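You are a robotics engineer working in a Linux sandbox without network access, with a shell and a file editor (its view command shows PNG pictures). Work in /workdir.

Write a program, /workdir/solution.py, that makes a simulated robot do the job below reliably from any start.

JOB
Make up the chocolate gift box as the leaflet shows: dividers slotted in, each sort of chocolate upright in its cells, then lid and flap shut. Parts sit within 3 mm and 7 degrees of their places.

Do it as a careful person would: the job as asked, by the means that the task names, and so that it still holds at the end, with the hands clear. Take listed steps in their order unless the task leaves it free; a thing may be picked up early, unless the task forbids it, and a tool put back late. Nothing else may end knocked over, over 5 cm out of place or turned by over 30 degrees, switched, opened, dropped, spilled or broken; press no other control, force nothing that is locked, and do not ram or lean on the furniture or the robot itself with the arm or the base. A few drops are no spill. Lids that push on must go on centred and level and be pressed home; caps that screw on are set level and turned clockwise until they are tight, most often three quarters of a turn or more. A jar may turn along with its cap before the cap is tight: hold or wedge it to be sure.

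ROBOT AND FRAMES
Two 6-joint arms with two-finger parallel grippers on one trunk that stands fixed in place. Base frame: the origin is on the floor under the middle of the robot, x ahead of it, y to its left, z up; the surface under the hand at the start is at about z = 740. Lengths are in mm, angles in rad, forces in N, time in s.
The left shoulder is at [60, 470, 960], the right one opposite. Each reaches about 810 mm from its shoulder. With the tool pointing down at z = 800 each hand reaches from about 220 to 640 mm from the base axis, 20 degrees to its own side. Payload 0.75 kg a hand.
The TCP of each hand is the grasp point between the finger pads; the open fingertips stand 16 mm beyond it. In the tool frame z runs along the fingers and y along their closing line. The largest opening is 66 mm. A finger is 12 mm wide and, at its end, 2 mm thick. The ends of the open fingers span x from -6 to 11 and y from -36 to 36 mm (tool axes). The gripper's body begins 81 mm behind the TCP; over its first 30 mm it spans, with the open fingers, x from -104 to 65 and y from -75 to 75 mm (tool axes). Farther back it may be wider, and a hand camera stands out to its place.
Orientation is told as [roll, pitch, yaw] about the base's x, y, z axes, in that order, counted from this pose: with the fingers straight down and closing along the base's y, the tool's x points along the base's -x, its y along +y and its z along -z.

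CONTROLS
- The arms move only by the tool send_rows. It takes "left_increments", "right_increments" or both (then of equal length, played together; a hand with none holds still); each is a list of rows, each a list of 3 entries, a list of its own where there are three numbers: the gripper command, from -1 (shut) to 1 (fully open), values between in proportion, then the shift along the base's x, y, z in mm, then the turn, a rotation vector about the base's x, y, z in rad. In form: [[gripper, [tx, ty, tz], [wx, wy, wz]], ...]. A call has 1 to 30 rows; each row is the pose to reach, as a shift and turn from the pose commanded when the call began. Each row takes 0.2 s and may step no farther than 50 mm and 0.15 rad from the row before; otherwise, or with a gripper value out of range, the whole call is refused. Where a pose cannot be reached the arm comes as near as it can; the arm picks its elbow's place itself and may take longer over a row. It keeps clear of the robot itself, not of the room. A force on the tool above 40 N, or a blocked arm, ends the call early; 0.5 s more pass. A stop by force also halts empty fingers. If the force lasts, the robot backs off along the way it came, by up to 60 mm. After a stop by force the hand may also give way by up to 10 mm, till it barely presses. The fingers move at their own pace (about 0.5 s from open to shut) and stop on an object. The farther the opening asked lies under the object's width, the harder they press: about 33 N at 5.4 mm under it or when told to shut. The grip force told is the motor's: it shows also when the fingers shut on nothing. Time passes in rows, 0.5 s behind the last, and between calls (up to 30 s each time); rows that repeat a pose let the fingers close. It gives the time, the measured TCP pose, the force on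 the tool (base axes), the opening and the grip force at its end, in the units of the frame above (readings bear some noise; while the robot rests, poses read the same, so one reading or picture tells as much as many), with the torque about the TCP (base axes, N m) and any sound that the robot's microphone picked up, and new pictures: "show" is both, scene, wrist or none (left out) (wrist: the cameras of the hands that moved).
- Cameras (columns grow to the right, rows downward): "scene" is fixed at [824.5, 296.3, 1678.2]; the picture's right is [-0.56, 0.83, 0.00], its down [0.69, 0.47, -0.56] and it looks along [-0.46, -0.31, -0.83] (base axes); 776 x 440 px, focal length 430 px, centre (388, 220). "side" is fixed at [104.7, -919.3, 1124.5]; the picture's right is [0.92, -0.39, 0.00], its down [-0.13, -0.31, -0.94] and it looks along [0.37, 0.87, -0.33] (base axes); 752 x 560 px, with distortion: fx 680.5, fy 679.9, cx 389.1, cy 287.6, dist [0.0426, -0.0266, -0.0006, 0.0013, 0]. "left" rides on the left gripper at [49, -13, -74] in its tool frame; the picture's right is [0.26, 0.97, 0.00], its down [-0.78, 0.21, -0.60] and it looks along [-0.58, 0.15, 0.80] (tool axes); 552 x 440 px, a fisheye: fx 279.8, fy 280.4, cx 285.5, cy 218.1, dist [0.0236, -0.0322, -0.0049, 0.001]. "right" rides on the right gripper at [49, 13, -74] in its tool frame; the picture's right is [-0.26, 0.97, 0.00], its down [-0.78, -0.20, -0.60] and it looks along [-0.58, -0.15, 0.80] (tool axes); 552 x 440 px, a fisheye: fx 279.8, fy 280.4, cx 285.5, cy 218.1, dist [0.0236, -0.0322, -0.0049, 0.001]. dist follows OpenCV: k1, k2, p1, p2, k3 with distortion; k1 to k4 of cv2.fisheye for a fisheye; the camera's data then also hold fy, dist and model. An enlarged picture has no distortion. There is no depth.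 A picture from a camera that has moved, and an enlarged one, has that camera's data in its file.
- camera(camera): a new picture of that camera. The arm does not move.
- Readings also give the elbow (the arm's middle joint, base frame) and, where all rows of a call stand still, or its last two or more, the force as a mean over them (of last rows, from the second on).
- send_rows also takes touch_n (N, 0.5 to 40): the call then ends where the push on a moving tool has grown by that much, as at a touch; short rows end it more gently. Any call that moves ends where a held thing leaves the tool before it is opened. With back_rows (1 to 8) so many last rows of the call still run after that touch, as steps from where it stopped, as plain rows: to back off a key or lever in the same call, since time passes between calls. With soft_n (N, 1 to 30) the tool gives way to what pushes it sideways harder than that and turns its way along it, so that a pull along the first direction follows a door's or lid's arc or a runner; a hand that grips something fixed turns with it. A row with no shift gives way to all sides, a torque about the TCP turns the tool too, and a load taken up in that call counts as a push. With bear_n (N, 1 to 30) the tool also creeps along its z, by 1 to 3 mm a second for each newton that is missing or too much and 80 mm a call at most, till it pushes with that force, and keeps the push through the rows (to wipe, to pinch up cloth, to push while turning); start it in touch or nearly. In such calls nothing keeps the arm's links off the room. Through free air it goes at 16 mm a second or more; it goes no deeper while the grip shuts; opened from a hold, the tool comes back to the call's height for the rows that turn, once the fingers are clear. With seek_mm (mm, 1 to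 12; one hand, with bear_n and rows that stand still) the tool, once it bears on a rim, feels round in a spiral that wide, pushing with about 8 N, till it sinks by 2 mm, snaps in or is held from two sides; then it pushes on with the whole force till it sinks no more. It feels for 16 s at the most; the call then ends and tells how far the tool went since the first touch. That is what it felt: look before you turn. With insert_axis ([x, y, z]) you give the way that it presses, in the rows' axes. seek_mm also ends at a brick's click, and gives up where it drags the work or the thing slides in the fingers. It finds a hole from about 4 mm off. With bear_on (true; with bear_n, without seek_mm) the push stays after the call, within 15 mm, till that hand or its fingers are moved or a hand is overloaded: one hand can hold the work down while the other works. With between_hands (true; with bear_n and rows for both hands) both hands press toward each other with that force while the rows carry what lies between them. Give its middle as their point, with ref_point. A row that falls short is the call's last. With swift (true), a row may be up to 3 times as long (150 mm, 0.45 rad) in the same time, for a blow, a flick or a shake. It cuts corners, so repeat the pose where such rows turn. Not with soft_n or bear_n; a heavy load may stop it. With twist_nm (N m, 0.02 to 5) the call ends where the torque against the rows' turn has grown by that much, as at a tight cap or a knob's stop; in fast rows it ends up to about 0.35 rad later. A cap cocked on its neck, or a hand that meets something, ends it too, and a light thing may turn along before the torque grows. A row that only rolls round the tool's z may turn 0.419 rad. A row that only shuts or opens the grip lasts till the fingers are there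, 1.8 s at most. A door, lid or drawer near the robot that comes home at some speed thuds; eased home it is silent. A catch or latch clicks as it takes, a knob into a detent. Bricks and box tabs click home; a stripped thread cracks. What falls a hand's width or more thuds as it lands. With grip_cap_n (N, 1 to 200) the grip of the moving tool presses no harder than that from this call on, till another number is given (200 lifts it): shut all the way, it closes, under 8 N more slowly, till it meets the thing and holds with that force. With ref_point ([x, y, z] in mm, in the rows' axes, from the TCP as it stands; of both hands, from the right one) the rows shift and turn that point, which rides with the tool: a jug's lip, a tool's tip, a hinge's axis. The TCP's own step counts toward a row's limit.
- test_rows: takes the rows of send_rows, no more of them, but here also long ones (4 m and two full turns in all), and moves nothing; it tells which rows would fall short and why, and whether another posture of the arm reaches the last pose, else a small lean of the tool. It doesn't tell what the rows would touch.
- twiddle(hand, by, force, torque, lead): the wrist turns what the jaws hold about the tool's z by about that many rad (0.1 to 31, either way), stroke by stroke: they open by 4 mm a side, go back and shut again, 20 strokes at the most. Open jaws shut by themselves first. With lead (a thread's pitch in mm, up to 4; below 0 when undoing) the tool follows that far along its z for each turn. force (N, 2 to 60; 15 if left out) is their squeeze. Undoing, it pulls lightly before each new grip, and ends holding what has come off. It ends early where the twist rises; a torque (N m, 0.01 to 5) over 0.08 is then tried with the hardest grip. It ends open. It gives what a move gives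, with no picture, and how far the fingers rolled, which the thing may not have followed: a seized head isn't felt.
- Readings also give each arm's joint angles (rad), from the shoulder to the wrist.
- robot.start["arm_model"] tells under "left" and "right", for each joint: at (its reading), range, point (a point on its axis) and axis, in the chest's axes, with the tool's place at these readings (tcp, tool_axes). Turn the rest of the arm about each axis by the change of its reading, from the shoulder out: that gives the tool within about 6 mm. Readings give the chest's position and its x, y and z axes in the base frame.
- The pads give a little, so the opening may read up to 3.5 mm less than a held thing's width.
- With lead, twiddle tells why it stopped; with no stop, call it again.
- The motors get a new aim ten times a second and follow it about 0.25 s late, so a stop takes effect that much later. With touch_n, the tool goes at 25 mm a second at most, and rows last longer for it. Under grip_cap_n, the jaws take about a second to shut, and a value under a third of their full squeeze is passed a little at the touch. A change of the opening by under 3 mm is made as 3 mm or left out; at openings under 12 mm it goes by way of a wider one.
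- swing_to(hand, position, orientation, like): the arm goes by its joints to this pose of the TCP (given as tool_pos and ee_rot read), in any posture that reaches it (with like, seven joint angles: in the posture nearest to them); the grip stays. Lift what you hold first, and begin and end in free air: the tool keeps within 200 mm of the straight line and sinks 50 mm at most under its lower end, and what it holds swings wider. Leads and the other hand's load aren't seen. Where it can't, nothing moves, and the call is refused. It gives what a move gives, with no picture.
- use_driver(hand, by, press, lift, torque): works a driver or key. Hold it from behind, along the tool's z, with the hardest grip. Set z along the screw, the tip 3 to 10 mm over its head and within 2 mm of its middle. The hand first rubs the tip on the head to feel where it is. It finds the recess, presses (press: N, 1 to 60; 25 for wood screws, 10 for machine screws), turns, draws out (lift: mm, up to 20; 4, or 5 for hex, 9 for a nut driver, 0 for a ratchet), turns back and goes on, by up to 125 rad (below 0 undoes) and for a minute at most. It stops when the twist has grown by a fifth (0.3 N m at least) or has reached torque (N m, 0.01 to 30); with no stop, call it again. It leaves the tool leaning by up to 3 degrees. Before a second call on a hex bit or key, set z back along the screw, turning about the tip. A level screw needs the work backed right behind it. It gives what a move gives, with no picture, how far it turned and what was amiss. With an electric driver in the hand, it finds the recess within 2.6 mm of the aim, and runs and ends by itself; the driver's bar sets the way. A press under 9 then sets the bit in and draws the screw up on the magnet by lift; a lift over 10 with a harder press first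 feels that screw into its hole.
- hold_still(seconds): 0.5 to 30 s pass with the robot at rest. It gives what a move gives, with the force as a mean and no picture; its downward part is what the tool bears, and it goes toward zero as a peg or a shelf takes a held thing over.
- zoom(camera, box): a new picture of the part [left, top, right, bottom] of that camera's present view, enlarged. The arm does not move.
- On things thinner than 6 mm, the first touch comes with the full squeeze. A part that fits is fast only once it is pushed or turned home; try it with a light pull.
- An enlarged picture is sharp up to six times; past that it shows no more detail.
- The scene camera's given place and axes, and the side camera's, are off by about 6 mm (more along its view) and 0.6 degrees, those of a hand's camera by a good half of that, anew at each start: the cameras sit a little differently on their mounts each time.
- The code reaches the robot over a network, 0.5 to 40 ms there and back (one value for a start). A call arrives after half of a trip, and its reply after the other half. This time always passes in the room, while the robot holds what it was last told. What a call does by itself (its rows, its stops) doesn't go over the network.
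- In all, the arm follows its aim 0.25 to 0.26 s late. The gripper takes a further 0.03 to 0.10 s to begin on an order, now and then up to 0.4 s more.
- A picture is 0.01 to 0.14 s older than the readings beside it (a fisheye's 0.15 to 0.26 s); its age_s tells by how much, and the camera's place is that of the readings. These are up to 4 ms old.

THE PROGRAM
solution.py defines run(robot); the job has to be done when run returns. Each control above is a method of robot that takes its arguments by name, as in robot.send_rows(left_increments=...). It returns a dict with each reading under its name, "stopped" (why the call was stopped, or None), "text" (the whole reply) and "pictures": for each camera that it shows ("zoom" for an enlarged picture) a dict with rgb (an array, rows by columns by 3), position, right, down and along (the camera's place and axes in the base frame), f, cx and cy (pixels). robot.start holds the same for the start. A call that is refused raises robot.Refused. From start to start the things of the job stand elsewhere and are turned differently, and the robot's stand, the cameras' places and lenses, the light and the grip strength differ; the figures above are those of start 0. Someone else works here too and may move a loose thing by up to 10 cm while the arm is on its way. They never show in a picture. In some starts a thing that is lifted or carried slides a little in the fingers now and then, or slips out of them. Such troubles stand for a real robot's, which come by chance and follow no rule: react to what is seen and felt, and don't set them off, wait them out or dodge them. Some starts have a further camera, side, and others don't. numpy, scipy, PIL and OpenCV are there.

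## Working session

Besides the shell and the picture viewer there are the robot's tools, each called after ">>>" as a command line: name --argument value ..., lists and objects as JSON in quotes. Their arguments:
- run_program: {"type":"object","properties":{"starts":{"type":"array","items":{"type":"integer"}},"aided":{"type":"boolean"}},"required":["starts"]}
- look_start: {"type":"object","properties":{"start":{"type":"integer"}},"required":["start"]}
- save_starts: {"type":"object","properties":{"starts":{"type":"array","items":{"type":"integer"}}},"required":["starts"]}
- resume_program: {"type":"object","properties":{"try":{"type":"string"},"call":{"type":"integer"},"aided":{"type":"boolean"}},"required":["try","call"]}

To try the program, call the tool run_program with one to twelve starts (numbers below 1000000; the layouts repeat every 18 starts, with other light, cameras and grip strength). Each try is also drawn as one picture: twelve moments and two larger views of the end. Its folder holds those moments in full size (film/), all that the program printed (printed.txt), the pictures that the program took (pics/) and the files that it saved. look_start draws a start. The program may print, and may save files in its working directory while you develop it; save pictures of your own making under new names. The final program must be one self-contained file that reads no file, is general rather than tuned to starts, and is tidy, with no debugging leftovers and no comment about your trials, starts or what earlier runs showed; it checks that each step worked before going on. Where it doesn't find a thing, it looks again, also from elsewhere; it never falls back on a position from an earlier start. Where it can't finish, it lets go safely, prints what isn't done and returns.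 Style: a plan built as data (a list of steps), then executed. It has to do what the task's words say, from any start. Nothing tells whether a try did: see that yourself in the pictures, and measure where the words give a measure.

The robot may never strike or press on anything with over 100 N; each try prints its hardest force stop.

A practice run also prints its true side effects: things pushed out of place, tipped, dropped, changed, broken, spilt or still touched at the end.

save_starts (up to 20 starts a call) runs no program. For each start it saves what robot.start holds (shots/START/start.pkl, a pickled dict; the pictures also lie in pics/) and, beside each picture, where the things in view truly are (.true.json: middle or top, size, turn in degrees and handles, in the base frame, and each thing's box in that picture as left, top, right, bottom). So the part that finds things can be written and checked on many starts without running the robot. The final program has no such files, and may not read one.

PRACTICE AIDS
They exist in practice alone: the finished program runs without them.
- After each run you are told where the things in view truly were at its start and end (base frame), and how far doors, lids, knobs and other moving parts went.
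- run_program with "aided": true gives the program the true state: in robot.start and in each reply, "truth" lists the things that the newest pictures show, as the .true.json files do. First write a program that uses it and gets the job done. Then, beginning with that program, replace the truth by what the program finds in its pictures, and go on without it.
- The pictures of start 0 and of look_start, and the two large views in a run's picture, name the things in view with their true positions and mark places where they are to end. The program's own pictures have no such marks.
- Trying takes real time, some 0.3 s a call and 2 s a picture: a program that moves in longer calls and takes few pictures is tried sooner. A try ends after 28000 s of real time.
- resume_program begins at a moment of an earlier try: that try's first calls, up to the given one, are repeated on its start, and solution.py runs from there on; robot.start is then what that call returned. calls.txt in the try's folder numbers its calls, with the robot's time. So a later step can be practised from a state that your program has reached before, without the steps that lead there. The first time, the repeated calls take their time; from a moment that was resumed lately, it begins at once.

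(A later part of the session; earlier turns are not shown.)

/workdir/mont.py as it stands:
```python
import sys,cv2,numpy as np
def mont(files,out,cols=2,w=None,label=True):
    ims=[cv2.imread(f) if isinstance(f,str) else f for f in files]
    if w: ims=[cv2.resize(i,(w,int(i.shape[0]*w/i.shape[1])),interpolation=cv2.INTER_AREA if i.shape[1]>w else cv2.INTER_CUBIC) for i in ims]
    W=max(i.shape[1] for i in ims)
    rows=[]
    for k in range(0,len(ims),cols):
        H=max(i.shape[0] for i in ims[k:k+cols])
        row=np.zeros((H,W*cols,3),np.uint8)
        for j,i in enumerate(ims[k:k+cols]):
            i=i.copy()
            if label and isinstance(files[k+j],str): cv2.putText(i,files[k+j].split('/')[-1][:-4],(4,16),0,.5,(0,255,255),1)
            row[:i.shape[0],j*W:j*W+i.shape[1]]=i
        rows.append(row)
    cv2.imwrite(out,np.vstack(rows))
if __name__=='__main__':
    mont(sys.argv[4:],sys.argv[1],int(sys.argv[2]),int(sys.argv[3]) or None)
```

```bash
cd /workdir && cat src/l_pack.py dev.py e13.py res.py off.py mk.sh
```

```text
# ------------------------------------------------------------------ packing chocolates
# A chocolate is gripped across its axis. Its lean is the angle, about the closing line, from the
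# fingers' line to its axis: zero when gripped from straight above its top. One that lies or stands
# on its head is gripped with the hand leaning one way and set down with it leaning the other way.

BEARING = 13.5              # where along the tool the pads bear on a chocolate
LEANS = np.radians(np.arange(-180, 180, 7.5))
SPINS = np.radians(np.arange(0, 360, 15))
SPUN = frame(about(2, SPINS))
STEP_COST = 7.0             # what one more grip is worth, against cramped poses


def chocolate_hold(lean, higher=0.0):
    """The pose in the tool of a chocolate that is gripped with this lean."""
    rotation = about(1, np.pi - np.asarray(lean))
    height = np.interp(np.abs(lean), [1.0, 2.0], [17.0, 12.5]) + higher
    return frame(rotation, BEARING * UP - height[..., None] * rotation[..., 2])


def lean_of(hold):
    return np.arctan2(hold[0, 2], -hold[2, 2])


def free_cell(bench, sort):
    return next((cell for cell, (wanted, _) in enumerate(CELLS) if wanted == sort and cell not in bench.packed), None)


def free_spots(work, hand, chocolate):
    """A few roomy places where this hand can set a chocolate down and grip it anew."""
    bench, spots = work.bench, []
    for x, y in product(range(280, 521, 20), range(-420, 421, 20)):
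        tops = bench.supports([x, y, TABLE], 28)
        if len(tops) == 1 and tops[0] in (TABLE, BOARD_TOP):
            spots.append([x, y, tops[0]])
    spots = np.array(spots)
    room = distances(bench.obstacles([chocolate]), spots + 32 * UP, 90.0) - 2 * (spots[:, 2] == TABLE) * 8
    room = np.minimum(room, distances([each for each in bench.obstacles([chocolate]) if each[1][1, 2] > 0], spots + 15 * UP, 90.0))
    cost = (((norm(spots[:, :2] - hand.shoulder[:2], axis=1) - 400) / 70) ** 2 + ((spots[:, 0] - 400) / 80) ** 2
            + np.maximum(-hand.side * spots[:, 1] / 30 + 6, 0) * 0.2 * (hand is work.right) + 0.004 * (90 - room) ** 2)
    chosen = []
    for spot in spots[np.argsort(cost)]:
        if len(chosen) < 3 and all(norm(spot - other) > 55 for other in chosen):
            chosen.append(spot)
    return chosen


def ways_down(work, hand, chocolate, hold, spots):
    """The cheapest way to set down a chocolate that is held so: (cost, its pose there, its cell or None)."""
    lean, cell = lean_of(hold), free_cell(work.bench, chocolate.sort)
    balls, without, ways = np.vstack([finger_balls(30), BODY]), [chocolate, "hand"], [(np.inf, None, None)]

    def consider(cost, poses, cell=None, **margins):
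        cost = cost + work.rate(hand, poses @ inv(hold), balls, without, **margins)
        ways.append((cost.min(), poses[cost.argmin()], cell))

    if abs(lean) < 0.55 and cell is not None:
        seen_end_on = 2.5 * np.exp(-((lean - 0.48) / 0.2) ** 2)
        consider(4 * lean ** 2 + seen_end_on, work.bench.box @ flat(*CELLS[cell][1]) @ SPUN, cell, least=-2, ample=2)
    for spot in spots:
        for tilt, steps in ((0, 1), (np.pi / 2, 2)):
            for short in (0, 0.2, 0.35):
                pitch = abs(lean) - tilt - short
                if abs(pitch) < 0.95 and (short == 0 or pitch > 0.45):
                    rotation = about(1, -np.sign(lean) * (tilt + short)) @ turn_onto(
                        about(1, lean - np.pi) @ hold[:3, 2], UP) @ about(1, lean - np.pi) @ hold[:3, :3]
                    lowest = (chocolate_hull(chocolate.sort, 0) @ rotation.T)[:, 2].min()
                    poses = flat(*spot) @ SPUN @ frame(rotation, -10 * rotation[:, 2] * [1, 1, 0] - lowest * UP)
                    cost = STEP_COST * steps + 15 * short ** 2 + 2 * pitch ** 2
                    if tilt:
                        cost = cost + next_grip_cost(work, hand, chocolate, spot, poses[:, :3, 2], balls)
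                    consider(cost, poses, least=2, ample=10)
    return min(ways, key=lambda way: way[0])


def lying_turn(axis):
    """The rotation of a lying chocolate whose y axis is level."""
    return about(2, np.arctan2(axis[..., 1], axis[..., 0])) @ about(1, np.pi / 2)


def next_grip_cost(work, hand, chocolate, spot, axes, balls):
    """For each direction in which a chocolate could lie on a spot, the cost of the grip that rights it."""
    turns = lying_turn(axes)
    poses = frame(turns, spot + CUP_RADIUS * UP - 12 * turns[..., 2])
    return np.min([work.rate(hand, poses @ flat(0, 0, 0, spin) @ inv(chocolate_hold(lean)), balls, [chocolate, "hand"], ample=6)
                   for spin in (0, np.pi) for lean in (-0.85, 0.85)], 0)


def plan_grip(work, chocolate, hands):
    """The cheapest grip on a chocolate, its way down counted in: (cost, hand, tool pose, hold, opening)."""
    pose = chocolate.pose
    if abs(chocolate.axis[2]) < 0.7:
        across = unit(np.cross(UP, chocolate.axis))
        pose = frame(np.stack([np.cross(across, chocolate.axis), across, chocolate.axis], 1), pose[:3, 3])
    best = (np.inf,) + (None,) * 4
    for hand in hands:
        spots, onward = free_spots(work, hand, chocolate), {}
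        for opening, higher, least, penalty in ((44, 0, 2.5, 0), (35, 0, 0.5, 3), (32, 2, -1.5, 8)):
            if best[0] < penalty + STEP_COST * round(np.arccos(np.clip(chocolate.axis[2], -1, 1)) / (np.pi / 2)) + 2:
                break
            holds = chocolate_hold(LEANS, higher)
            tools = (pose @ SPUN)[None] @ inv(holds)[:, None]
            fair = (tools[..., 2, 2] < -0.52) & (abs(tools[..., 2, 1]) < 0.55)
            cost = np.full(fair.shape, np.inf)
            cost[fair] = (work.rate(hand, tools[fair], hand.balls(opening), [chocolate, "hand"], least, least + 6)
                          + penalty + 8 * tools[fair][:, 2, 1] ** 2 + 3 * (1 + tools[fair][:, 2, 2])
                          + 0.3 * np.arccos(np.clip(((tools[fair][:, :3, :3] * hand.pose[:3, :3]).sum((1, 2)) - 1) / 2, -1, 1)))
            for k in np.flatnonzero(cost.min(1) < best[0]):
                if k not in onward:
                    onward[k] = ways_down(work, hand, chocolate, holds[k], spots)[0]
                if cost[k].min() + onward[k] < best[0]:
                    best = cost[k].min() + onward[k], hand, tools[k, cost[k].argmin()], holds[k], opening
    return best


def see_chocolate(work, hand, chocolate):
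    """Looks at a loose chocolate and corrects what is known of it; returns how much higher this arm sees it."""
    view = work.look(hand, chocolate.middle + block_corners(np.outer([-1, 1], [38, 38, 12])))
    tops = work.bench.supports(chocolate.middle, 12)
    found = identify(view, [np.r_[chocolate.middle[:2], top] for top in tops], 16)
    if found is None:
        raise Trouble(f"the {chocolate.sort} chocolate isn't where it was")
    lowest = carry(found.pose, chocolate_hull(found.sort, 0))[:, 2].min()
    rise = min((lowest - top for top in tops), key=abs) * UP
    chocolate.sort, chocolate.pose = found.sort, shifted(found.pose, -rise)
    return rise


def see_held_chocolate(hand, view):
    """Corrects the chocolate's pose in the hand."""
    if hand.width < 18:
        raise Trouble("the chocolate is not in the hand")
    fits = []
    for swing in (0, 0.35, -0.35, 0.8, -0.8):
        hold = nudge([0, 0, BEARING, 0, swing, 0]) @ shifted(hand.hold, -BEARING * UP)
        fits.append(fit_chocolate(view, Chocolate(hand.held.sort, hand.pose @ hold), [3, 0.7, 2.5, 0.01, 0.1, 0.01],
                                  hand.pose[:3, :3]))
        if fits[-1][1] > 0.8:
            break
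    found, share = max(fits, key=lambda each: each[1])
    if share < 0.45:
        raise Trouble("the chocolate isn't in the hand as it should be")
    dbg("   hold", (inv(hand.pose) @ found.pose)[:3, 3] - hand.hold[:3, 3], np.degrees([lean_of(hand.hold), lean_of(inv(hand.pose) @ found.pose)]), round(share, 2), len(fits))
    hand.hold = inv(hand.pose) @ found.pose


def pick_chocolate(work, chocolate):
    """Picks a chocolate up; returns the hand and how much higher it sees things there."""
    hands = work.hands if chocolate.middle[1] > -150 else [work.right]
    cost, hand, tool, hold, opening = plan_grip(work, chocolate, hands)
    for _ in range(4):
        if hand is None:
            raise Trouble(f"no hand can grip the {chocolate.sort} chocolate")
        work.park(work.other(hand))
        hand.opening = 52
        work.travel(hand, work.backed_off(hand, tool, 42))
        rise, hover = see_chocolate(work, hand, chocolate), hand.pose
        cost, hand, tool, hold, opening = plan_grip(work, chocolate, [hand])
        dbg("   see", chocolate.sort, chocolate.middle, chocolate.axis, rise[2], round(cost, 1), hand and (hand.name, np.degrees(lean_of(hold)).round(), opening))
        if hand is not None and norm(turn_of(tool[:3, :3] @ hover[:3, :3].T)) < 0.3:
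            break
    else:
        raise Trouble("the looks at a chocolate don't agree")
    tool = shifted(tool, rise)
    hand.opening = opening
    hand.settle(work.backed_off(hand, tool, 20), level=1.5, upright=2, angle=0.04, tries=2)
    hand.settle(tool, level=0.9, upright=0.9, angle=0.04, tries=5)
    hand.grip(0, cap=5, rows=9)
    work.bench.chocolates.remove(chocolate)
    hand.take(chocolate, hold, np.array([[0, 0, 12.5, 16.0]]))
    hand.move(shifted(hand.pose, 28 * UP), step=8)
    see_held_chocolate(hand, work.look(hand, carry(hand.pose @ hold, chocolate_hull(chocolate.sort, 10))))
    return hand, rise


def set_on_spot(work, hand, pose, rise):
    chocolate, tool = hand.held, shifted(pose @ inv(hand.hold), rise)
    work.travel(hand, shifted(tool, 22 * UP))
    hand.settle(shifted(tool, 0.5 * UP), level=3, upright=1.2, angle=0.05, tries=3)
    hand.grip(hand.width + 14, rows=5)
    hand.take(None)
    posture = np.eye(3) if pose[2, 2] > 0.7 else lying_turn(pose[:3, 2])
    place = carry(pose, 10 * UP)
    chocolate.pose = resting(chocolate.sort, posture, np.r_[place[:2], work.bench.supports(place)[0]])
    work.bench.chocolates.insert(0, chocolate)
    hand.move(work.backed_off(hand, hand.pose, 30))


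def set_in_cell(work, hand, pose, cell):
    bench, chocolate = work.bench, hand.held
    place, box = inv(bench.box) @ pose, bench.box

    def goal(lift):
        return box @ shifted(place, lift * UP) @ inv(hand.hold)

    def miss():
        return (inv(box) @ hand.pose @ hand.hold)[:3, 3] - place[:3, 3]

    work.travel(hand, goal(46))
    view = work.look_at_box(hand)
    see_held_chocolate(hand, view)
    box = work.see_box(view)
    hand.settle(goal(32), level=2, upright=3, angle=0.05, tries=3)
    hand.move(goal(5), step=8)
    for _ in range(3):
        view = work.look_at_box(hand)
        see_held_chocolate(hand, view)
        box = work.see_box(view, 2, box)
        far = norm(miss()[:2])
        dbg("   cell", cell, miss())
        hand.settle(goal(0.8), level=0.5, upright=0.8, angle=0.05, tries=6)
        if far < 3:
            break
    work.let_go(hand, hand.width + 4, 45)
    check_cell(work, hand, chocolate, cell)


def check_cell(work, hand, chocolate, cell):
    """Notes a chocolate as packed if it stands in the middle of its cell, and as loose if not."""
    bench, place = work.bench, CELLS[cell][1]
    bench.packed[cell] = Chocolate(chocolate.sort, flat(*place))
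    view = work.look_at_box(hand)
    box = work.see_box(view)
    del bench.packed[cell]
    found, share = fit_chocolate(view, Chocolate(chocolate.sort, box @ flat(*place)), [3, 3, 0.3, 0.004, 0.004, 0.001])
    pose = inv(box) @ found.pose
    dbg("   placed", cell, pose[:3, 3] - place, round(share, 2))
    if share > 0.6 and norm(pose[:2, 3] - place[:2]) < 2.1:
        bench.packed[cell] = Chocolate(chocolate.sort, pose)
    else:
        bench.chocolates.insert(0, Chocolate(chocolate.sort, bench.box @ pose))


def pack_chocolate(work, count):
    """Handles chocolates, the easiest first, until so many are packed."""
    bench = work.bench
    for _ in range(7):
        if len(bench.packed) >= count:
            return
        if not bench.chocolates:
            raise Trouble("no loose chocolate is in sight")
        chocolate = min(bench.chocolates, key=lambda each: -round(each.axis[2]) + norm(each.middle - bench.box[:3, 3]) / 1000)
        hand, rise = pick_chocolate(work, chocolate)
        cost, pose, cell = ways_down(work, hand, chocolate, hand.hold, free_spots(work, hand, chocolate))
        if pose is None:
            raise Trouble("there is no place to set the chocolate down")
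        if cell is None:
            set_on_spot(work, hand, pose, rise)
        else:
            set_in_cell(work, hand, pose, cell)
    raise Trouble("a chocolate doesn't come to stand in its cell")


# ---- development only
import pickle, time, io, base64, zlib, traceback
np.set_printoptions(precision=1,suppress=True,linewidth=170)
LOG=[];SEEN={};CK={};TXT=[];NC=[0,0]
def dbg(*a): TXT.append(' '.join(str(x) for x in a))
def plain(w):
    st=dict(bench={k:v for k,v in w.bench.__dict__.items()},hands=[{k:v for k,v in h.__dict__.items() if k not in('robot','reply')} for h in w.hands],rest={k:v for k,v in w.__dict__.items() if k not in('bench','hands','left','right')})
    b=io.BytesIO()
    class P(pickle.Pickler):
        def persistent_id(s,o): return o.__name__ if o in (Chocolate,Divider) else None if isinstance(o,type) else None
    class P(pickle.Pickler):
        def persistent_id(s,o): return o.__name__ if isinstance(o,type) and o.__name__ in('Chocolate','Divider') else None
        def reducer_override(s,o):
            if type(o).__name__ in('Chocolate','Divider'): return type(o),tuple(o.__dict__.values())
            return NotImplemented
    P(b).dump(st);return b.getvalue()
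def restore(data,robot=None):
    class U(pickle.Unpickler):
        def persistent_load(s,n): return globals()[n]
    st=U(io.BytesIO(data)).load();w=Job.__new__(Job);w.bench=Bench(**st['bench']);w.__dict__.update(st['rest']);hs=[]
    for d in st['hands']:
        h=Hand.__new__(Hand);h.__dict__.update(d);h.robot=robot;hs.append(h)
        if robot: h.reply=robot.start
    w.left,w.right=w.hands=tuple(hs);return w
class Spy:
    def __init__(s,robot): s.r=robot;s.start=robot.start;s.Refused=robot.Refused;s.truth(robot.start)
    def truth(s,r):
        for t in r.get('truth',[]): SEEN[(t['name'],tuple(t['centre']))]=t
    def __getattr__(s,n):
        def call(**k):
            r=getattr(s.r,n)(**k);NC[0]+=1;NC[1]+=n=='zoom';s.truth(r);s.last=r
            for l in r['text'].split('\n'):
                if l.startswith('heard'): dbg('   ',r['time'],l)
            return r
        return call
_look=Hand.look
def look(self,points):
    v=_look(self,points);r=self.robot.last;c=r['pictures']['zoom']
    import sys
    f=sys._getframe(1);names=[]
    while f and len(names)<5: names.append(f.f_code.co_name);f=f.f_back
    LOG.append(dict(n=len(LOG),call=NC[0],time=self.reply['time'],hand=self.name,stack=names,state=plain(W[0]),pic={k:x for k,x in c.items() if k!='rgb'},truth=r.get('truth')))
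    return v
Hand.look=look
W=[None]
def checkpoint(tag): CK[tag]=(NC[0],plain(W[0]));dbg('==',tag,'call',NC[0],'pic',len(LOG),'t',max(h.reply.get('time',0) for h in W[0].hands),'real',round(time.time()-T0),'cpu',round(time.process_time()))
def finish():
    pickle.dump(dict(LOG=LOG,CK=CK,SEEN=SEEN),open('log.pkl','wb'));open('dbg.txt','w').write('\n'.join(TXT)+'\n')
T0=time.time()
def begin(robot):
    spy=Spy(robot)
    if 'RESUME' in globals():
        W[0]=restore(zlib.decompress(base64.b64decode(RESUME[1])),spy);NC[0]=RESUME[0]
    else: W[0]=Job(spy)
    return W[0]
def truth_chocs(w):
    for t in SEEN.values():
        if t['name'].endswith('chocolate'):
            s={'foi':'foil','sta':'star','nut':'nut'}[t['name'][:3]];w.bench.chocolates.append(Chocolate(s,flat(t['centre'][0],t['centre'][1],t['centre'][2]-HEIGHT[s]/2)))

def _wrap(cls,name,after):
    o=getattr(cls,name)
    def f(self,*a,**k):
        n=NC[0];r=o(self,*a,**k);after(self,NC[0]-n,r,*a,**k);return r
    setattr(cls,name,f)
_wrap(Arm,'settle',lambda h,n,r,goal,**k: dbg('      settle',h.name,n,(h.pose[:3,3]-goal[:3,3]),round(h.error(goal)[2]*1000),'call',NC[0]))
_wrap(Arm,'grip',lambda h,n,r,*a,**k: dbg('      grip',h.name,round(float(a[0]),1),h.width,h.reply.get(h.name+'_gripper_force'),h.pose[:3,3],'call',NC[0]))
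Job=Worker
def do_survey(w):
    survey(w);b=w.bench;dbg(len(b.boards),[d.kind for d in b.dividers],len(b.chocolates))
STEPS=[('cal',lambda w:(w.measure_fingers(),w.find_box(),w.calibrate())),('survey',do_survey),('near',lambda w:(draw_box_near(w),dbg(w.bench.box[:2,3],np.degrees(yaw_of(w.bench.box)))))]
STEPS+=[(f'div{k}',lambda w,k=k:seat_divider(w,k)) for k in range(5)]+[(f'choc{k}',lambda w,k=k:pack_chocolate(w,k)) for k in range(1,13)]
def run(robot):
    w=begin(robot);names=[n for n,_ in STEPS]
    try:
        for n,f in STEPS[names.index(RESUME[2])+1 if 'RESUME' in globals() else 0:]:
            f(w);checkpoint(n)
            if n==globals().get('STOP'): break
    except Trouble as t: print(n,t,[f.name for f in traceback.extract_tb(t.__traceback__)][2:])
    finally: finish()
# python3 res.py RUN TAG [STOP] -> r.py with RESUME
import sys,pickle,zlib,base64
d=pickle.load(open(f'runs/{sys.argv[1]}/log.pkl','rb'));n,st=d['CK'][sys.argv[2]]
open('r.py','w').write(f"RESUME=({n},{base64.b64encode(zlib.compress(st))!r},{sys.argv[2]!r})\n"+(f"STOP={sys.argv[3]!r}\n" if len(sys.argv)>3 else ''));print('resume call',n)
# offline helpers: load library + logs
import glob,pickle,os,sys
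os.system('cat src/[a-y]_*.py dev.py > m/lib.py')
exec(compile(open('m/lib.py').read(),'m/lib.py','exec'),globals())
if 'Job' not in globals(): Job=Worker
from mont import mont
def load(run):
    d=pickle.load(open(f'runs/{run}/log.pkl','rb'));fs=sorted(glob.glob(f'runs/{run}/pics/*_zoom.png'),key=lambda f:int(os.path.basename(f).split('_')[0]))
    fs=fs[len(fs)-len(d['LOG']):]
    for e,f in zip(d['LOG'],fs): e['file']=f
    return d
class FakeRobot:
    def __init__(s,e): s.e=e;s.start={}
    def zoom(s,**k): return dict(pictures=dict(zoom=dict(s.e['pic'],rgb=cv2.imread(s.e['file'])[...,::-1])))
def at(e):
    w=restore(e['state'],FakeRobot(e));h=getattr(w,e['hand']);return w,h
Hand.look=_look
def view_of(e,**attrs):
    w,h=at(e);h.__dict__.update(attrs);return w,h,w.look(h,np.array([[400,0,740.],[420,20,740]]))
def bgr(v): return np.ascontiguousarray(v.rgb[...,::-1].clip(0,255).astype(np.uint8))
def dots(im,px,col,r=1):
    for p in px: cv2.circle(im,tuple(int(x) for x in np.clip(p*8,-1e5,1e5)),int(r*8),col,-1,cv2.LINE_AA,3)
def tints(d):
    out={}
    for e in d['LOG']:
        if 'calibrate' in e['stack'] and e['hand'] not in out:
            w,h,v=view_of(e,tint=np.zeros(2));h.find_tint(v);out[e['hand']]=h.tint
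    return out
def draw_choc(im,v,c,col=(0,255,0),T=None):
    P=inv(v.pose)@c.pose
    for colour,corners in layers(c.sort,P):
        cv2.polylines(im,[cv2.convexHull((v.pixel(carry(P,corners))*16).astype(np.int32))],True,col,1,cv2.LINE_AA,4)
def crop(im,px,r,size=300):
    M=np.array([[size/2/r,0,size/2-px[0]*size/2/r],[0,size/2/r,size/2-px[1]*size/2/r]]);return cv2.warpAffine(im,M,(size,size),flags=cv2.INTER_LINEAR)
def draw_edges(im,found,poses):
    for e,p in zip(found,poses):
        if len(e.points)==0: continue
        m=abs(e.misses(p));dots(im,e.pixels[m<1.2],(0,255,0));dots(im,e.pixels[m>=1.2],(0,0,255))
def draw_solid(im,v,model,pose,col=(255,0,255)):
    P=carry(inv(v.pose)@pose,model.points);dots(im,v.pixel(P[P[:,2]>10]),col,.8)
#!/bin/bash
cd /workdir; cat src/[a-y]_*.py "$@" > /workdir/solution.py
```

```bash
cd /workdir && cat mock.py
```

```text
"""Offline stand-in for smoke tests: python3 mock.py seed [save]  (runs solution.py)"""
import sys,os,pickle,time,numpy as np,cv2
G={};exec(compile(open('/workdir/solution.py').read(),'solution.py','exec'),G);globals().update({k:v for k,v in G.items() if not k.startswith('__')})
S0=pickle.load(open('/workdir/shots/0/start.pkl','rb'))
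COL=dict(table=(140,160,172),white=(215,213,210),wood=(205,170,115),gold=(135,112,22),grey=(160,152,135),blue=(12,80,150),cup=(62,32,20),nut=(95,48,28),star=(215,205,170),foil=(150,12,28),black=(28,28,30),kernel=(170,110,45))
class Mock:
    class Refused(Exception): pass
    def __init__(s,seed,save=None,slips=0):
        s.rs=rs=np.random.RandomState(seed);s.t=0;s.save=save;s.n=0;s.slips=slips;s.worst={};s.heard=[]
        y=rs.uniform(0,1)**2*160
        s.tray=flat(rs.uniform(400,480),y-rs.uniform(275,320),755,rs.uniform(-.06,.06));s.rack=flat(rs.uniform(400,500),y+rs.uniform(275,320),755,rs.uniform(-.25,.25))
        s.box=flat(rs.uniform(370,510),y+10,740,rs.uniform(-3.14,3.14));s.lid=2.09;s.flap=0
        s.div=[Divider(k,s.rack@flat(x*42,0,0,np.pi/2)) for k,x in zip(['short']*3+['long']*2,range(-2,3))]
        s.choc=[]
        for k in range(12):
            sort=['foil','star','nut'][k%3]
            while 1:
                on=k<6 and rs.rand()<.95
                p=rs.uniform(-1,1,2)*([90,115] if on else [175,210])
                if not on and (abs(p)<[128,153]).all(): continue
                P=carry(s.tray,[*p,0]);b=abs(carry(inv(s.box),P)[:2])
                if (b<[106,86]).all() or P[0]<235 or any(norm(c.middle[:2]-P[:2])<48 for c in s.choc): continue
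                break
            c=Chocolate(sort,nudge([0,0,0,0,0,rs.uniform(-3,3)])@nudge([0,0,0,0 if on else rs.choice([0,1.57,1.57,3.14]),0,0]));c.pose[:3,3]+=[P[0],P[1],800]-c.middle;s.rest(c);s.choc.append(c)
        s.A={}
        for h in('left','right'):
            a=Arm(type('R',(),dict(start=S0)),h);a.bias=rs.randn(6)*.018;a.mount=inv(a.read)@camera_pose(S0['pictures'][h]);a.lens=shifted(a.mount,rs.randn(3)*2.8)@nudge([0,0,0,*rs.randn(3)*.003]);a.held=None;a.w=66.;s.A[h]=a
        s.start=dict(S0)
    def support(s,p):
        if (abs(carry(inv(s.box),p)[:2])<[84,63]).all(): return 743.5
        return 755 if any((abs(carry(inv(b),p)[:2])<[110,135]).all() for b in(s.tray,s.rack)) else 740
    def rest(s,c):
        a=c.pose[:3,2];m=c.middle;to=UP if a[2]>.7 else -UP if a[2]<-.7 else unit(a*[1,1,0])
        c.pose=frame(turn_onto(a,to)@c.pose[:3,:3]);z=s.support(m)+(HEIGHT[c.sort]/2 if abs(to[2])>.5 else 13.3)
        c.pose[:3,3]+=[m[0],m[1],z]-c.middle;return m[2]-z
    def reply(s,**k):
        r=dict(time=round(s.t,1),stopped=None,text='\n'.join('heard: '+h for h in s.heard),pictures={},**k);s.heard=[]
        for h,a in s.A.items():
            p=forward(a.shoulder,a.joints);r[h+'_tool_pos']=(p[:3,3]+s.rs.randn(3)*.1).round(1).tolist();r[h+'_ee_rot']=Rotation.from_matrix(p[:3,:3]@tool_turn(0)).as_euler('xyz').round(3).tolist();r[h+'_width']=round(a.w,1);r[h+'_joint angles']=[0]*7;r[h+'_gripper_force']=5.*(a.held is not None);r[h+'_wrist_force']=[0,0,0]
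        return r
    def getp(s,o): return s.box if o=='box' else o.pose
    def setp(s,o,p):
        if o=='box':
            D=p@inv(s.box)
            for q in s.div+s.choc:
                if (abs(carry(inv(s.box),q.pose[:3,3])-[0,0,15])<[84,63,20]).all(): q.pose=D@q.pose
            s.box=p
        else: o.pose=p
    def drop(s,a,why=''):
        o=a.held;a.held=None
        if o=='box': h=s.box[2,3]-740;s.setp(o,levelled(s.box))
        elif o in s.choc: h=s.rest(o)
        else:
            h=o.pose[2,3]-s.support(o.pose[:3,3]);rel=inv(s.box)@o.pose
            for k,p in SLOTS:
                e=carry(inv(p)@rel,[[x*DIVIDER_HALF[k],0,0] for x in(-1,1)])
                if k==o.kind and abs(e[:,1]).max()<2 and abs(e[:,0].sum())<4 and e[:,2].max()<15: o.pose=s.box@p;break
            else:
                if h<8 and o.pose[2,2]>.9 and s.support(o.pose[:3,3])==755: o.pose=levelled(o.pose,755)
                else:
                    z=s.support(o.pose[:3,3]);o.pose=levelled(o.pose,{743.5:775.5,755:761.5}.get(z,741.5))@nudge([0,11,0,np.pi/2,0,0]);why+=' divider fell flat'
        if why or abs(h)>4: print('  [mock] released',getattr(o,'sort',getattr(o,'kind',o)),'from',round(h,1),why)
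    def fingers(s,a,want):
        T=a.pose
        if a.held is not None:
            if want>a.w+1: s.drop(a);a.w=want
            return
        if want<a.w:
            for o in s.choc+s.div+['box']:
                rel=inv(T)@s.getp(o)
                if o=='box': P=np.array([[x,y,z] for x,y in solid([],[],[loop(84,63.5,0)],3).points[:,:2] for z in(22,28,33)])
                elif o in s.choc: P=np.array([[12.3*np.cos(t),12.3*np.sin(t),z] for t in np.arange(0,6.28,.1) for z in np.linspace(0,HEIGHT[o.sort],9)])
                else: P=np.array([[x,y,z] for x in np.arange(-DIVIDER_HALF[o.kind],DIVIDER_HALF[o.kind],2) for y in(-1.5,1.5) for z in np.linspace(0,22,9)])
                Q=carry(rel,P);Q=Q[(abs(Q[:,0])<5)&(Q[:,2]<16)&(Q[:,2]>-10)&(abs(Q[:,1])<a.w/2+1)]
                if len(Q)>2:
                    w=np.ptp(Q[:,1])+(4 if o=='box' else 0)
                    if w>want:
                        a.w=w;a.held=o
                        for b in s.A.values():
                            if b is not a and b.held is o: b.held=None;b.w=b.w
                        if o in s.div:
                            n=rel[:3,1] if abs(rel[1,1])>.7 else rel[:3,2];R=turn_onto(n*np.sign(n[1]),[0,1,0]);c=Q.mean(0);rel=frame(R,c-R@c)@rel
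                        a.rel=shifted(rel,[0,-(Q[:,1].max()+Q[:,1].min())/2,0]);s.setp(o,T@a.rel);return
        a.w=max(want,.2)
    def goto(s,a,pose):
        q=inverse(a.shoulder,pose)
        if norm(forward(a.shoulder,q)[:3,3]-pose[:3,3])>1 or q[1]>1.24 or q[4]>2.2 or abs(q[5])>3.06: return False
        if abs(q-a.joints).max()>.7: print('  [mock] joint jump',q-a.joints)
        band=np.array([6,12,9,4,4,7])*1e-3;q=q+np.array([0,13,9,0,0,0])*1e-3
        new=np.clip(a.joints,q-band,q+band);a.joints=new+(new!=a.joints)*s.rs.randn(6)*.0006;a.command=pose
        if a.held is not None:
            s.setp(a.held,a.pose@a.rel)
            if a.held!='box' and s.rs.rand()<s.slips and a.pose[2,3]>800:
                if s.rs.rand()<.5: s.drop(a,'SLIP');a.w=.2 if a.opening<10 else a.opening
                else: a.rel=nudge([s.rs.randn()*2,0,abs(s.rs.randn())*2,0,s.rs.randn()*.07,0])@a.rel;print('  [mock] slid')
        tip=carry(inv(s.box)@a.pose,[0,0,16]);d=tip[1:]-[66.8,35];ang=np.arctan2(d[1],-d[0])%6.283
        if s.lid>0 and abs(tip[0])<90 and 60<norm(d)<165 and s.lid-.1<ang<s.lid+.08: s.lid=min(s.lid,ang-.1);s.lid*=s.lid>.85
        d=tip[1:]-[-66.8,36];ang=np.arctan2(-d[1],-d[0])
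        if s.lid==0 and s.flap<1.5 and abs(tip[0])<86 and norm(d)<36 and 0<ang<1.7:
            s.flap=max(s.flap,ang+.15)
            if s.flap>1.3: s.flap=1.57;s.heard.append('click')
        b=Bench(s.box,s.lid,s.flap,[],[o for o in s.div],s.choc,{},[(s.tray,(110,135)),(s.rack,(110,135))])
        g=clearance(b.obstacles([x.held for x in s.A.values()]),a.pose[None],np.vstack([finger_balls(a.w),BODY]))[0]
        if g<-1.5:
            f=sys._getframe(1);n=[]
            while f: n.append(f.f_code.co_name);f=f.f_back
            k='<'.join(x for x in n if x not in('send_rows','call','play','follow','<module>'))[:70];s.worst[k]=round(min(s.worst.get(k,0),g),1)
        return True
    def send_rows(s,left_increments=None,right_increments=None,**k):
        h='left' if left_increments else 'right';rows=left_increments or right_increments;a=s.A[h];c=a.command;assert 1<=len(rows)<=30;pv=[0,np.zeros(3),np.zeros(3)];s.n+=1
        for r in rows:
            if norm(np.subtract(r[1],pv[1]))>50 or norm(turn_of(turn(r[2])@turn(pv[2]).T))>.15 or abs(r[0])>1: raise s.Refused('row')
            pv=r;s.t+=.2;a.opening=(r[0]+1)*33
            if not s.goto(a,frame(turn(r[2])@c[:3,:3],c[:3,3]+r[1])): print('  [mock] out of reach');return dict(s.reply(),text='hand out of reach')
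            s.fingers(a,a.opening)
        s.t+=.5;return s.reply()
    def hold_still(s,seconds): s.t+=seconds;return s.reply()
    def swing_to(s,hand,position,orientation,like=None):
        assert s.goto(s.A[hand],frame(Rotation.from_euler('xyz',orientation).as_matrix()@tool_turn(0),position));return s.reply()
    def zoom(s,camera,box):
        a=s.A[camera];assert 0<=box[0]<box[2]<=552 and 0<=box[1]<box[3]<=440,box
        U=(np.array(list(product(box[::2],box[1::2])))-[285.5,218.1])/280;r=norm(U,axis=1,keepdims=True)+1e-9;U=U/r*np.tan(r);f=552/np.ptp(U,axis=0).max();c=276-f*(U.max(0)+U.min(0))/2
        cam=a.pose@a.lens;N=552;uv=np.stack(np.meshgrid(np.arange(N),np.arange(N)),-1);D=np.concatenate([(uv-c)/f,np.ones((N,N,1))],-1).astype(np.float32)
        Z=np.full((N,N),1e9,np.float32);I=np.full((N,N,3),200,np.float32)
        def prim(pose,blk,cols,rnd=False):
            blk=np.array(blk,np.float32);M=inv(cam)@pose;X=carry(M,block_corners(blk))
            if X[:,2].max()<1: return
            if X[:,2].min()>1: u=X[:,:2]/X[:,2:]*f+c;lo=np.clip(u.min(0),0,N).astype(int);hi=np.clip(u.max(0)+2,0,N).astype(int)
            else: lo,hi=(0,0),(N,N)
            w=np.s_[lo[1]:hi[1],lo[0]:hi[0]];d=D[w]@M[:3,:3].astype(np.float32);o=inv(M)[:3,3].astype(np.float32)
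            if d.size==0: return
            with np.errstate(all='ignore'):
                t0=(blk[0]-o)/d;t1=(blk[1]-o)/d;en=np.minimum(t0,t1);ex=np.maximum(t0,t1)
                if rnd:
                    A=(d[...,:2]**2).sum(-1);B=d[...,:2]@o[:2];q=np.sqrt(B*B-A*(o[:2]@o[:2]-blk[1,0]**2));en[...,0]=en[...,1]=(-B-q)/A;ex[...,0]=ex[...,1]=(-B+q)/A
                t=np.maximum(np.maximum(en[...,0],en[...,1]),en[...,2]);ok=(t<=np.minimum(np.minimum(ex[...,0],ex[...,1]),ex[...,2]))&(t>0)&(t<Z[w])
            cols=[cols]*3 if isinstance(cols,str) else cols
            Z[w][ok]=t[ok];I[w][ok]=(np.array([COL[k] for k in cols])*[[.8],[.85],[1]])[en[ok].argmax(-1)]
        E=np.eye(4);prim(E,[[170,-520,700],[900,700,740]],'table');prim(E,[[-200,-700,790],[192,700,833]],'black')
        for b in(s.tray,s.rack): prim(b,[[-110,-135,-15],[110,135,0]],'wood')
        prim(s.tray,[[-100,-125,-1],[100,125,.1]],'white');prim(nudge([660,100,740,0,.5,0]),[[0,-210,0],[2,210,300]],'white')
        for x in range(-2,3):
            for dx in(-4.5,4.5): prim(s.rack@flat(x*42+dx,0,0),[[-2.5,-40,0],[2.5,40,5]],'wood')
        for m,p in [(BOX,s.box),(LID,s.box@lid_pose(s.lid)),(FLAP,s.box@flap_pose(s.lid,s.flap))]+[(DIVIDERS[d.kind],d.pose) for d in s.div]:
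            for b,t in zip(m.blocks,m.tones): prim(p,b,[{1:'blue',-1:'gold',0:'grey' if -1 in t else 'white'}[k] for k in t])
        for o in s.choc:
            H=HEIGHT[o.sort]
            for r,z0,z1,k in [(12.3,0,3.5,'cup'),(12.8,3.5,7,'cup'),(13.3,7,10.5,'cup')]+([(12.25,10.5,19.5,'nut'),(9,19.5,21,'nut'),(3.3,21,24,'kernel')] if o.sort=='nut' else [(12.25,10.5,H-2,o.sort),(11.3,H-2,H,o.sort)])+[(5,H,H+.1,'cup')]*(o.sort=='star'): prim(o.pose,[[-r,-r,z0],[r,r,z1]],k,True)
        for b in s.A.values():
            if b is not a:
                for blk in BODY_BLOCKS: prim(b.pose,blk,'black')
            for side in(-1,1):
                for k in range(4):
                    X=carry(inv(cam)@b.pose,finger_corners(side,b.w,FINGER[k:k+2]))
                    if X[:,2].min()<2 and b is not a: continue
                    m=np.zeros((N,N),np.uint8);cv2.fillConvexPoly(m,cv2.convexHull(((X[:,:2]/np.maximum(X[:,2:],2)*f+c)*8).clip(-1e5,1e5).astype(np.int32)),1,shift=3);I[(m>0)&(Z>X[:,2].mean()-8)]=COL['black']
        rgb=np.clip(cv2.GaussianBlur(I,(0,0),.7)+s.rs.randn(N,N,1)*1.5,0,255).astype(np.uint8);s.n+=1
        if s.save: cv2.imwrite(f'{s.save}/{s.n:03d}_zoom.png',rgb[:,:,::-1])
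        g=forward(a.shoulder,a.joints)@a.mount
        return dict(time=round(s.t,1),text='',stopped=None,pictures=dict(zoom=dict(rgb=rgb,f=f,cx=c[0],cy=c[1],position=g[:3,3],right=g[:3,0],down=g[:3,1],along=g[:3,2])))
    def report(s):
        L=[carry(inv(s.box),c.middle) for c in s.choc];e=[norm(wrap(p[:2]-[20.5,0],41)) for p,c in zip(L,s.choc) if abs(p[0])<84 and abs(p[1])<63 and c.pose[2,2]>.99]
        print('[mock] t',round(s.t),'calls',s.n,'box',s.box[:2,3].round(),round(np.degrees(yaw_of(s.box))),'seated',sum(any(k==d.kind and norm((s.box@p-d.pose)[:3,3])<.5 for k,p in SLOTS) for d in s.div),'chocs',len(e),round(max(e+[0]),1),'lid',round(s.lid,2),round(s.flap,2),'hits',s.worst)
if __name__=='__main__':
    os.makedirs('/workdir/m/pics',exist_ok=True);os.chdir('/workdir/m');os.system('rm -f pics/*')
    for seed in sys.argv[1].split(','):
        t=time.time();m=Mock(int(seed),'pics' if ',' not in sys.argv[1] else None,float(sys.argv[2]) if len(sys.argv)>2 else 0);G['MOCK']=m
        print('--- seed',seed,'box',m.box[:2,3].round(),round(np.degrees(yaw_of(m.box))));G['run'](m);m.report();print('real',round(time.time()-t))
```

```bash
cd /workdir && ./mk.sh dev.py e13.py && python3 mock.py 1; cat m/dbg.txt | tail -40; ls m/pics | tail -5
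```

```text
--- seed 1 box [418.  38.] -37
div2 the divider isn't in the hand as it should be ['seat_divider', 'insert_divider', 'see_held_divider']
[mock] t 216 calls 147 box [334.  18.] -30 seated 2 chocs 0 0 lid 2.09 0 hits {}
real 20
      settle left 1 [0.6 0.2 0.7] 2 call 57
      grip left 22.0 22.0 0.0 [261.7  64.6 775.5] call 58
[332.9  19.7] -30.006498126194167
== near call 62 pic 21 t 117.7 real 10 cpu 12
      grip right 66.0 66.0 0.0 [ 299.9 -480.   940.3] call 63
      grip left 66.0 66.0 0.0 [300.1 479.1 940.4] call 65
      settle left 1 [ 0.5  0.4 -0.1] 2 call 69
      settle left 1 [ 0.7 -0.2  0.8] 2 call 70
      grip left 0.0 3.2 5.0 [455.1 300.5 783.4] call 71
      settle left 1 [-0.1 -0.4  0.5] 4 call 77
   stage 0 [ 0.2  0.1 35. ] [0.3 0.1 3. ] [ -0.9  -0.1  27.4  -1.    0.4 178.9] 3.2
      settle left 1 [-0.   0.2  0.6] 1 call 80
   stage 1 [ 0.1  0.2 25.5] [0.1 0.1 1.5] [ -0.9  -0.1  27.6  -0.9   0.6 178.8] 3.2
   stage 2 [ 0.1  0.4 11.6] [0.3 0.5 2.8] [ -0.8  -0.   27.9  -0.9   0.7 178.8] 3.2
   stage 3 [ 0.2  0.4 -2.3] [0.2 1.1 3.1] [ -0.9  -0.   28.5  -1.1   0.7 178.9] 3.2
      grip left 14.0 14.0 0.0 [342.   37.3 769.7] call 89
== div0 call 90 pic 32 t 150.0 real 13 cpu 15
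      grip right 66.0 66.0 0.0 [ 361.6 -126.4  851.7] call 91
      grip left 66.0 66.0 0.0 [342.   37.  814.2] call 93
      settle left 1 [ 0.2 -0.2  0.4] 1 call 97
      settle left 1 [-0.1  0.1 -0.2] 1 call 98
      grip left 0.0 3.2 5.0 [495.6 294.  782.3] call 99
      settle left 1 [-0.1  0.2 -0.5] 2 call 105
   stage 0 [ 0.   0.5 35.1] [0.3 0.2 5.8] [ -0.4  -0.2  27.3  -0.9   0.3 179. ] 3.2
      settle left 1 [-0.3 -0.3  0.2] 2 call 108
   stage 1 [ 0.2  0.4 26. ] [0.3 0.1 5.6] [ -0.4  -0.1  27.4  -0.4   0.5 178.9] 3.2
   stage 2 [ 0.2  0.3 11.9] [0.4 0.2 4.5] [ -0.5  -0.1  27.4  -0.4   0.7 178.9] 3.2
   stage 3 [ 0.2  1.  -1.7] [1.  0.4 2. ] [ -0.5  -0.1  27.9  -0.4   0.7 178.9] 3.2
      grip left 14.0 14.0 0.0 [320.6   0.5 769.5] call 117
== div1 call 118 pic 43 t 180.7 real 16 cpu 18
      grip right 66.0 66.0 0.0 [ 362.3 -125.4  851.8] call 119
      grip left 66.0 66.0 0.0 [320.6   0.5 814.6] call 121
      settle left 1 [0.2 0.1 0.2] 1 call 126
      settle left 1 [ 0.2  0.3 -0.1] 1 call 127
      grip left 0.0 3.2 5.0 [330.  321.8 783. ] call 128
      settle left 2 [ 0.1 -0.3  0.6] 2 call 136
   stage 0 [ 0.5  0.3 35.6] [ 0.4  0.  10.2] [ 1.7 -0.1 27.1 -0.1 -1.9 -0. ] 3.2
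      settle left 3 [-0.2 -0.1 -0.4] 1 call 141
   stage 1 [ 0.2  0.2 24.9] [0.2 0.7 3. ] [ 1.6 -0.1 27.4 -0.1 -2.  -0. ] 3.2
   stage 2 [ 0.7  0.3 11.9] [ 0.5  0.9 12.4] [ 1.4 -0.2 27.7 -0.2 -1.4 -0. ] 3.2
141_zoom.png
143_zoom.png
144_zoom.png
146_zoom.png
147_zoom.png
```

```bash
cd /workdir && python3 mont.py v/a.png 2 500 m/pics/143_zoom.png m/pics/144_zoom.png m/pics/146_zoom.png m/pics/147_zoom.png
```

```text
(no output)
```

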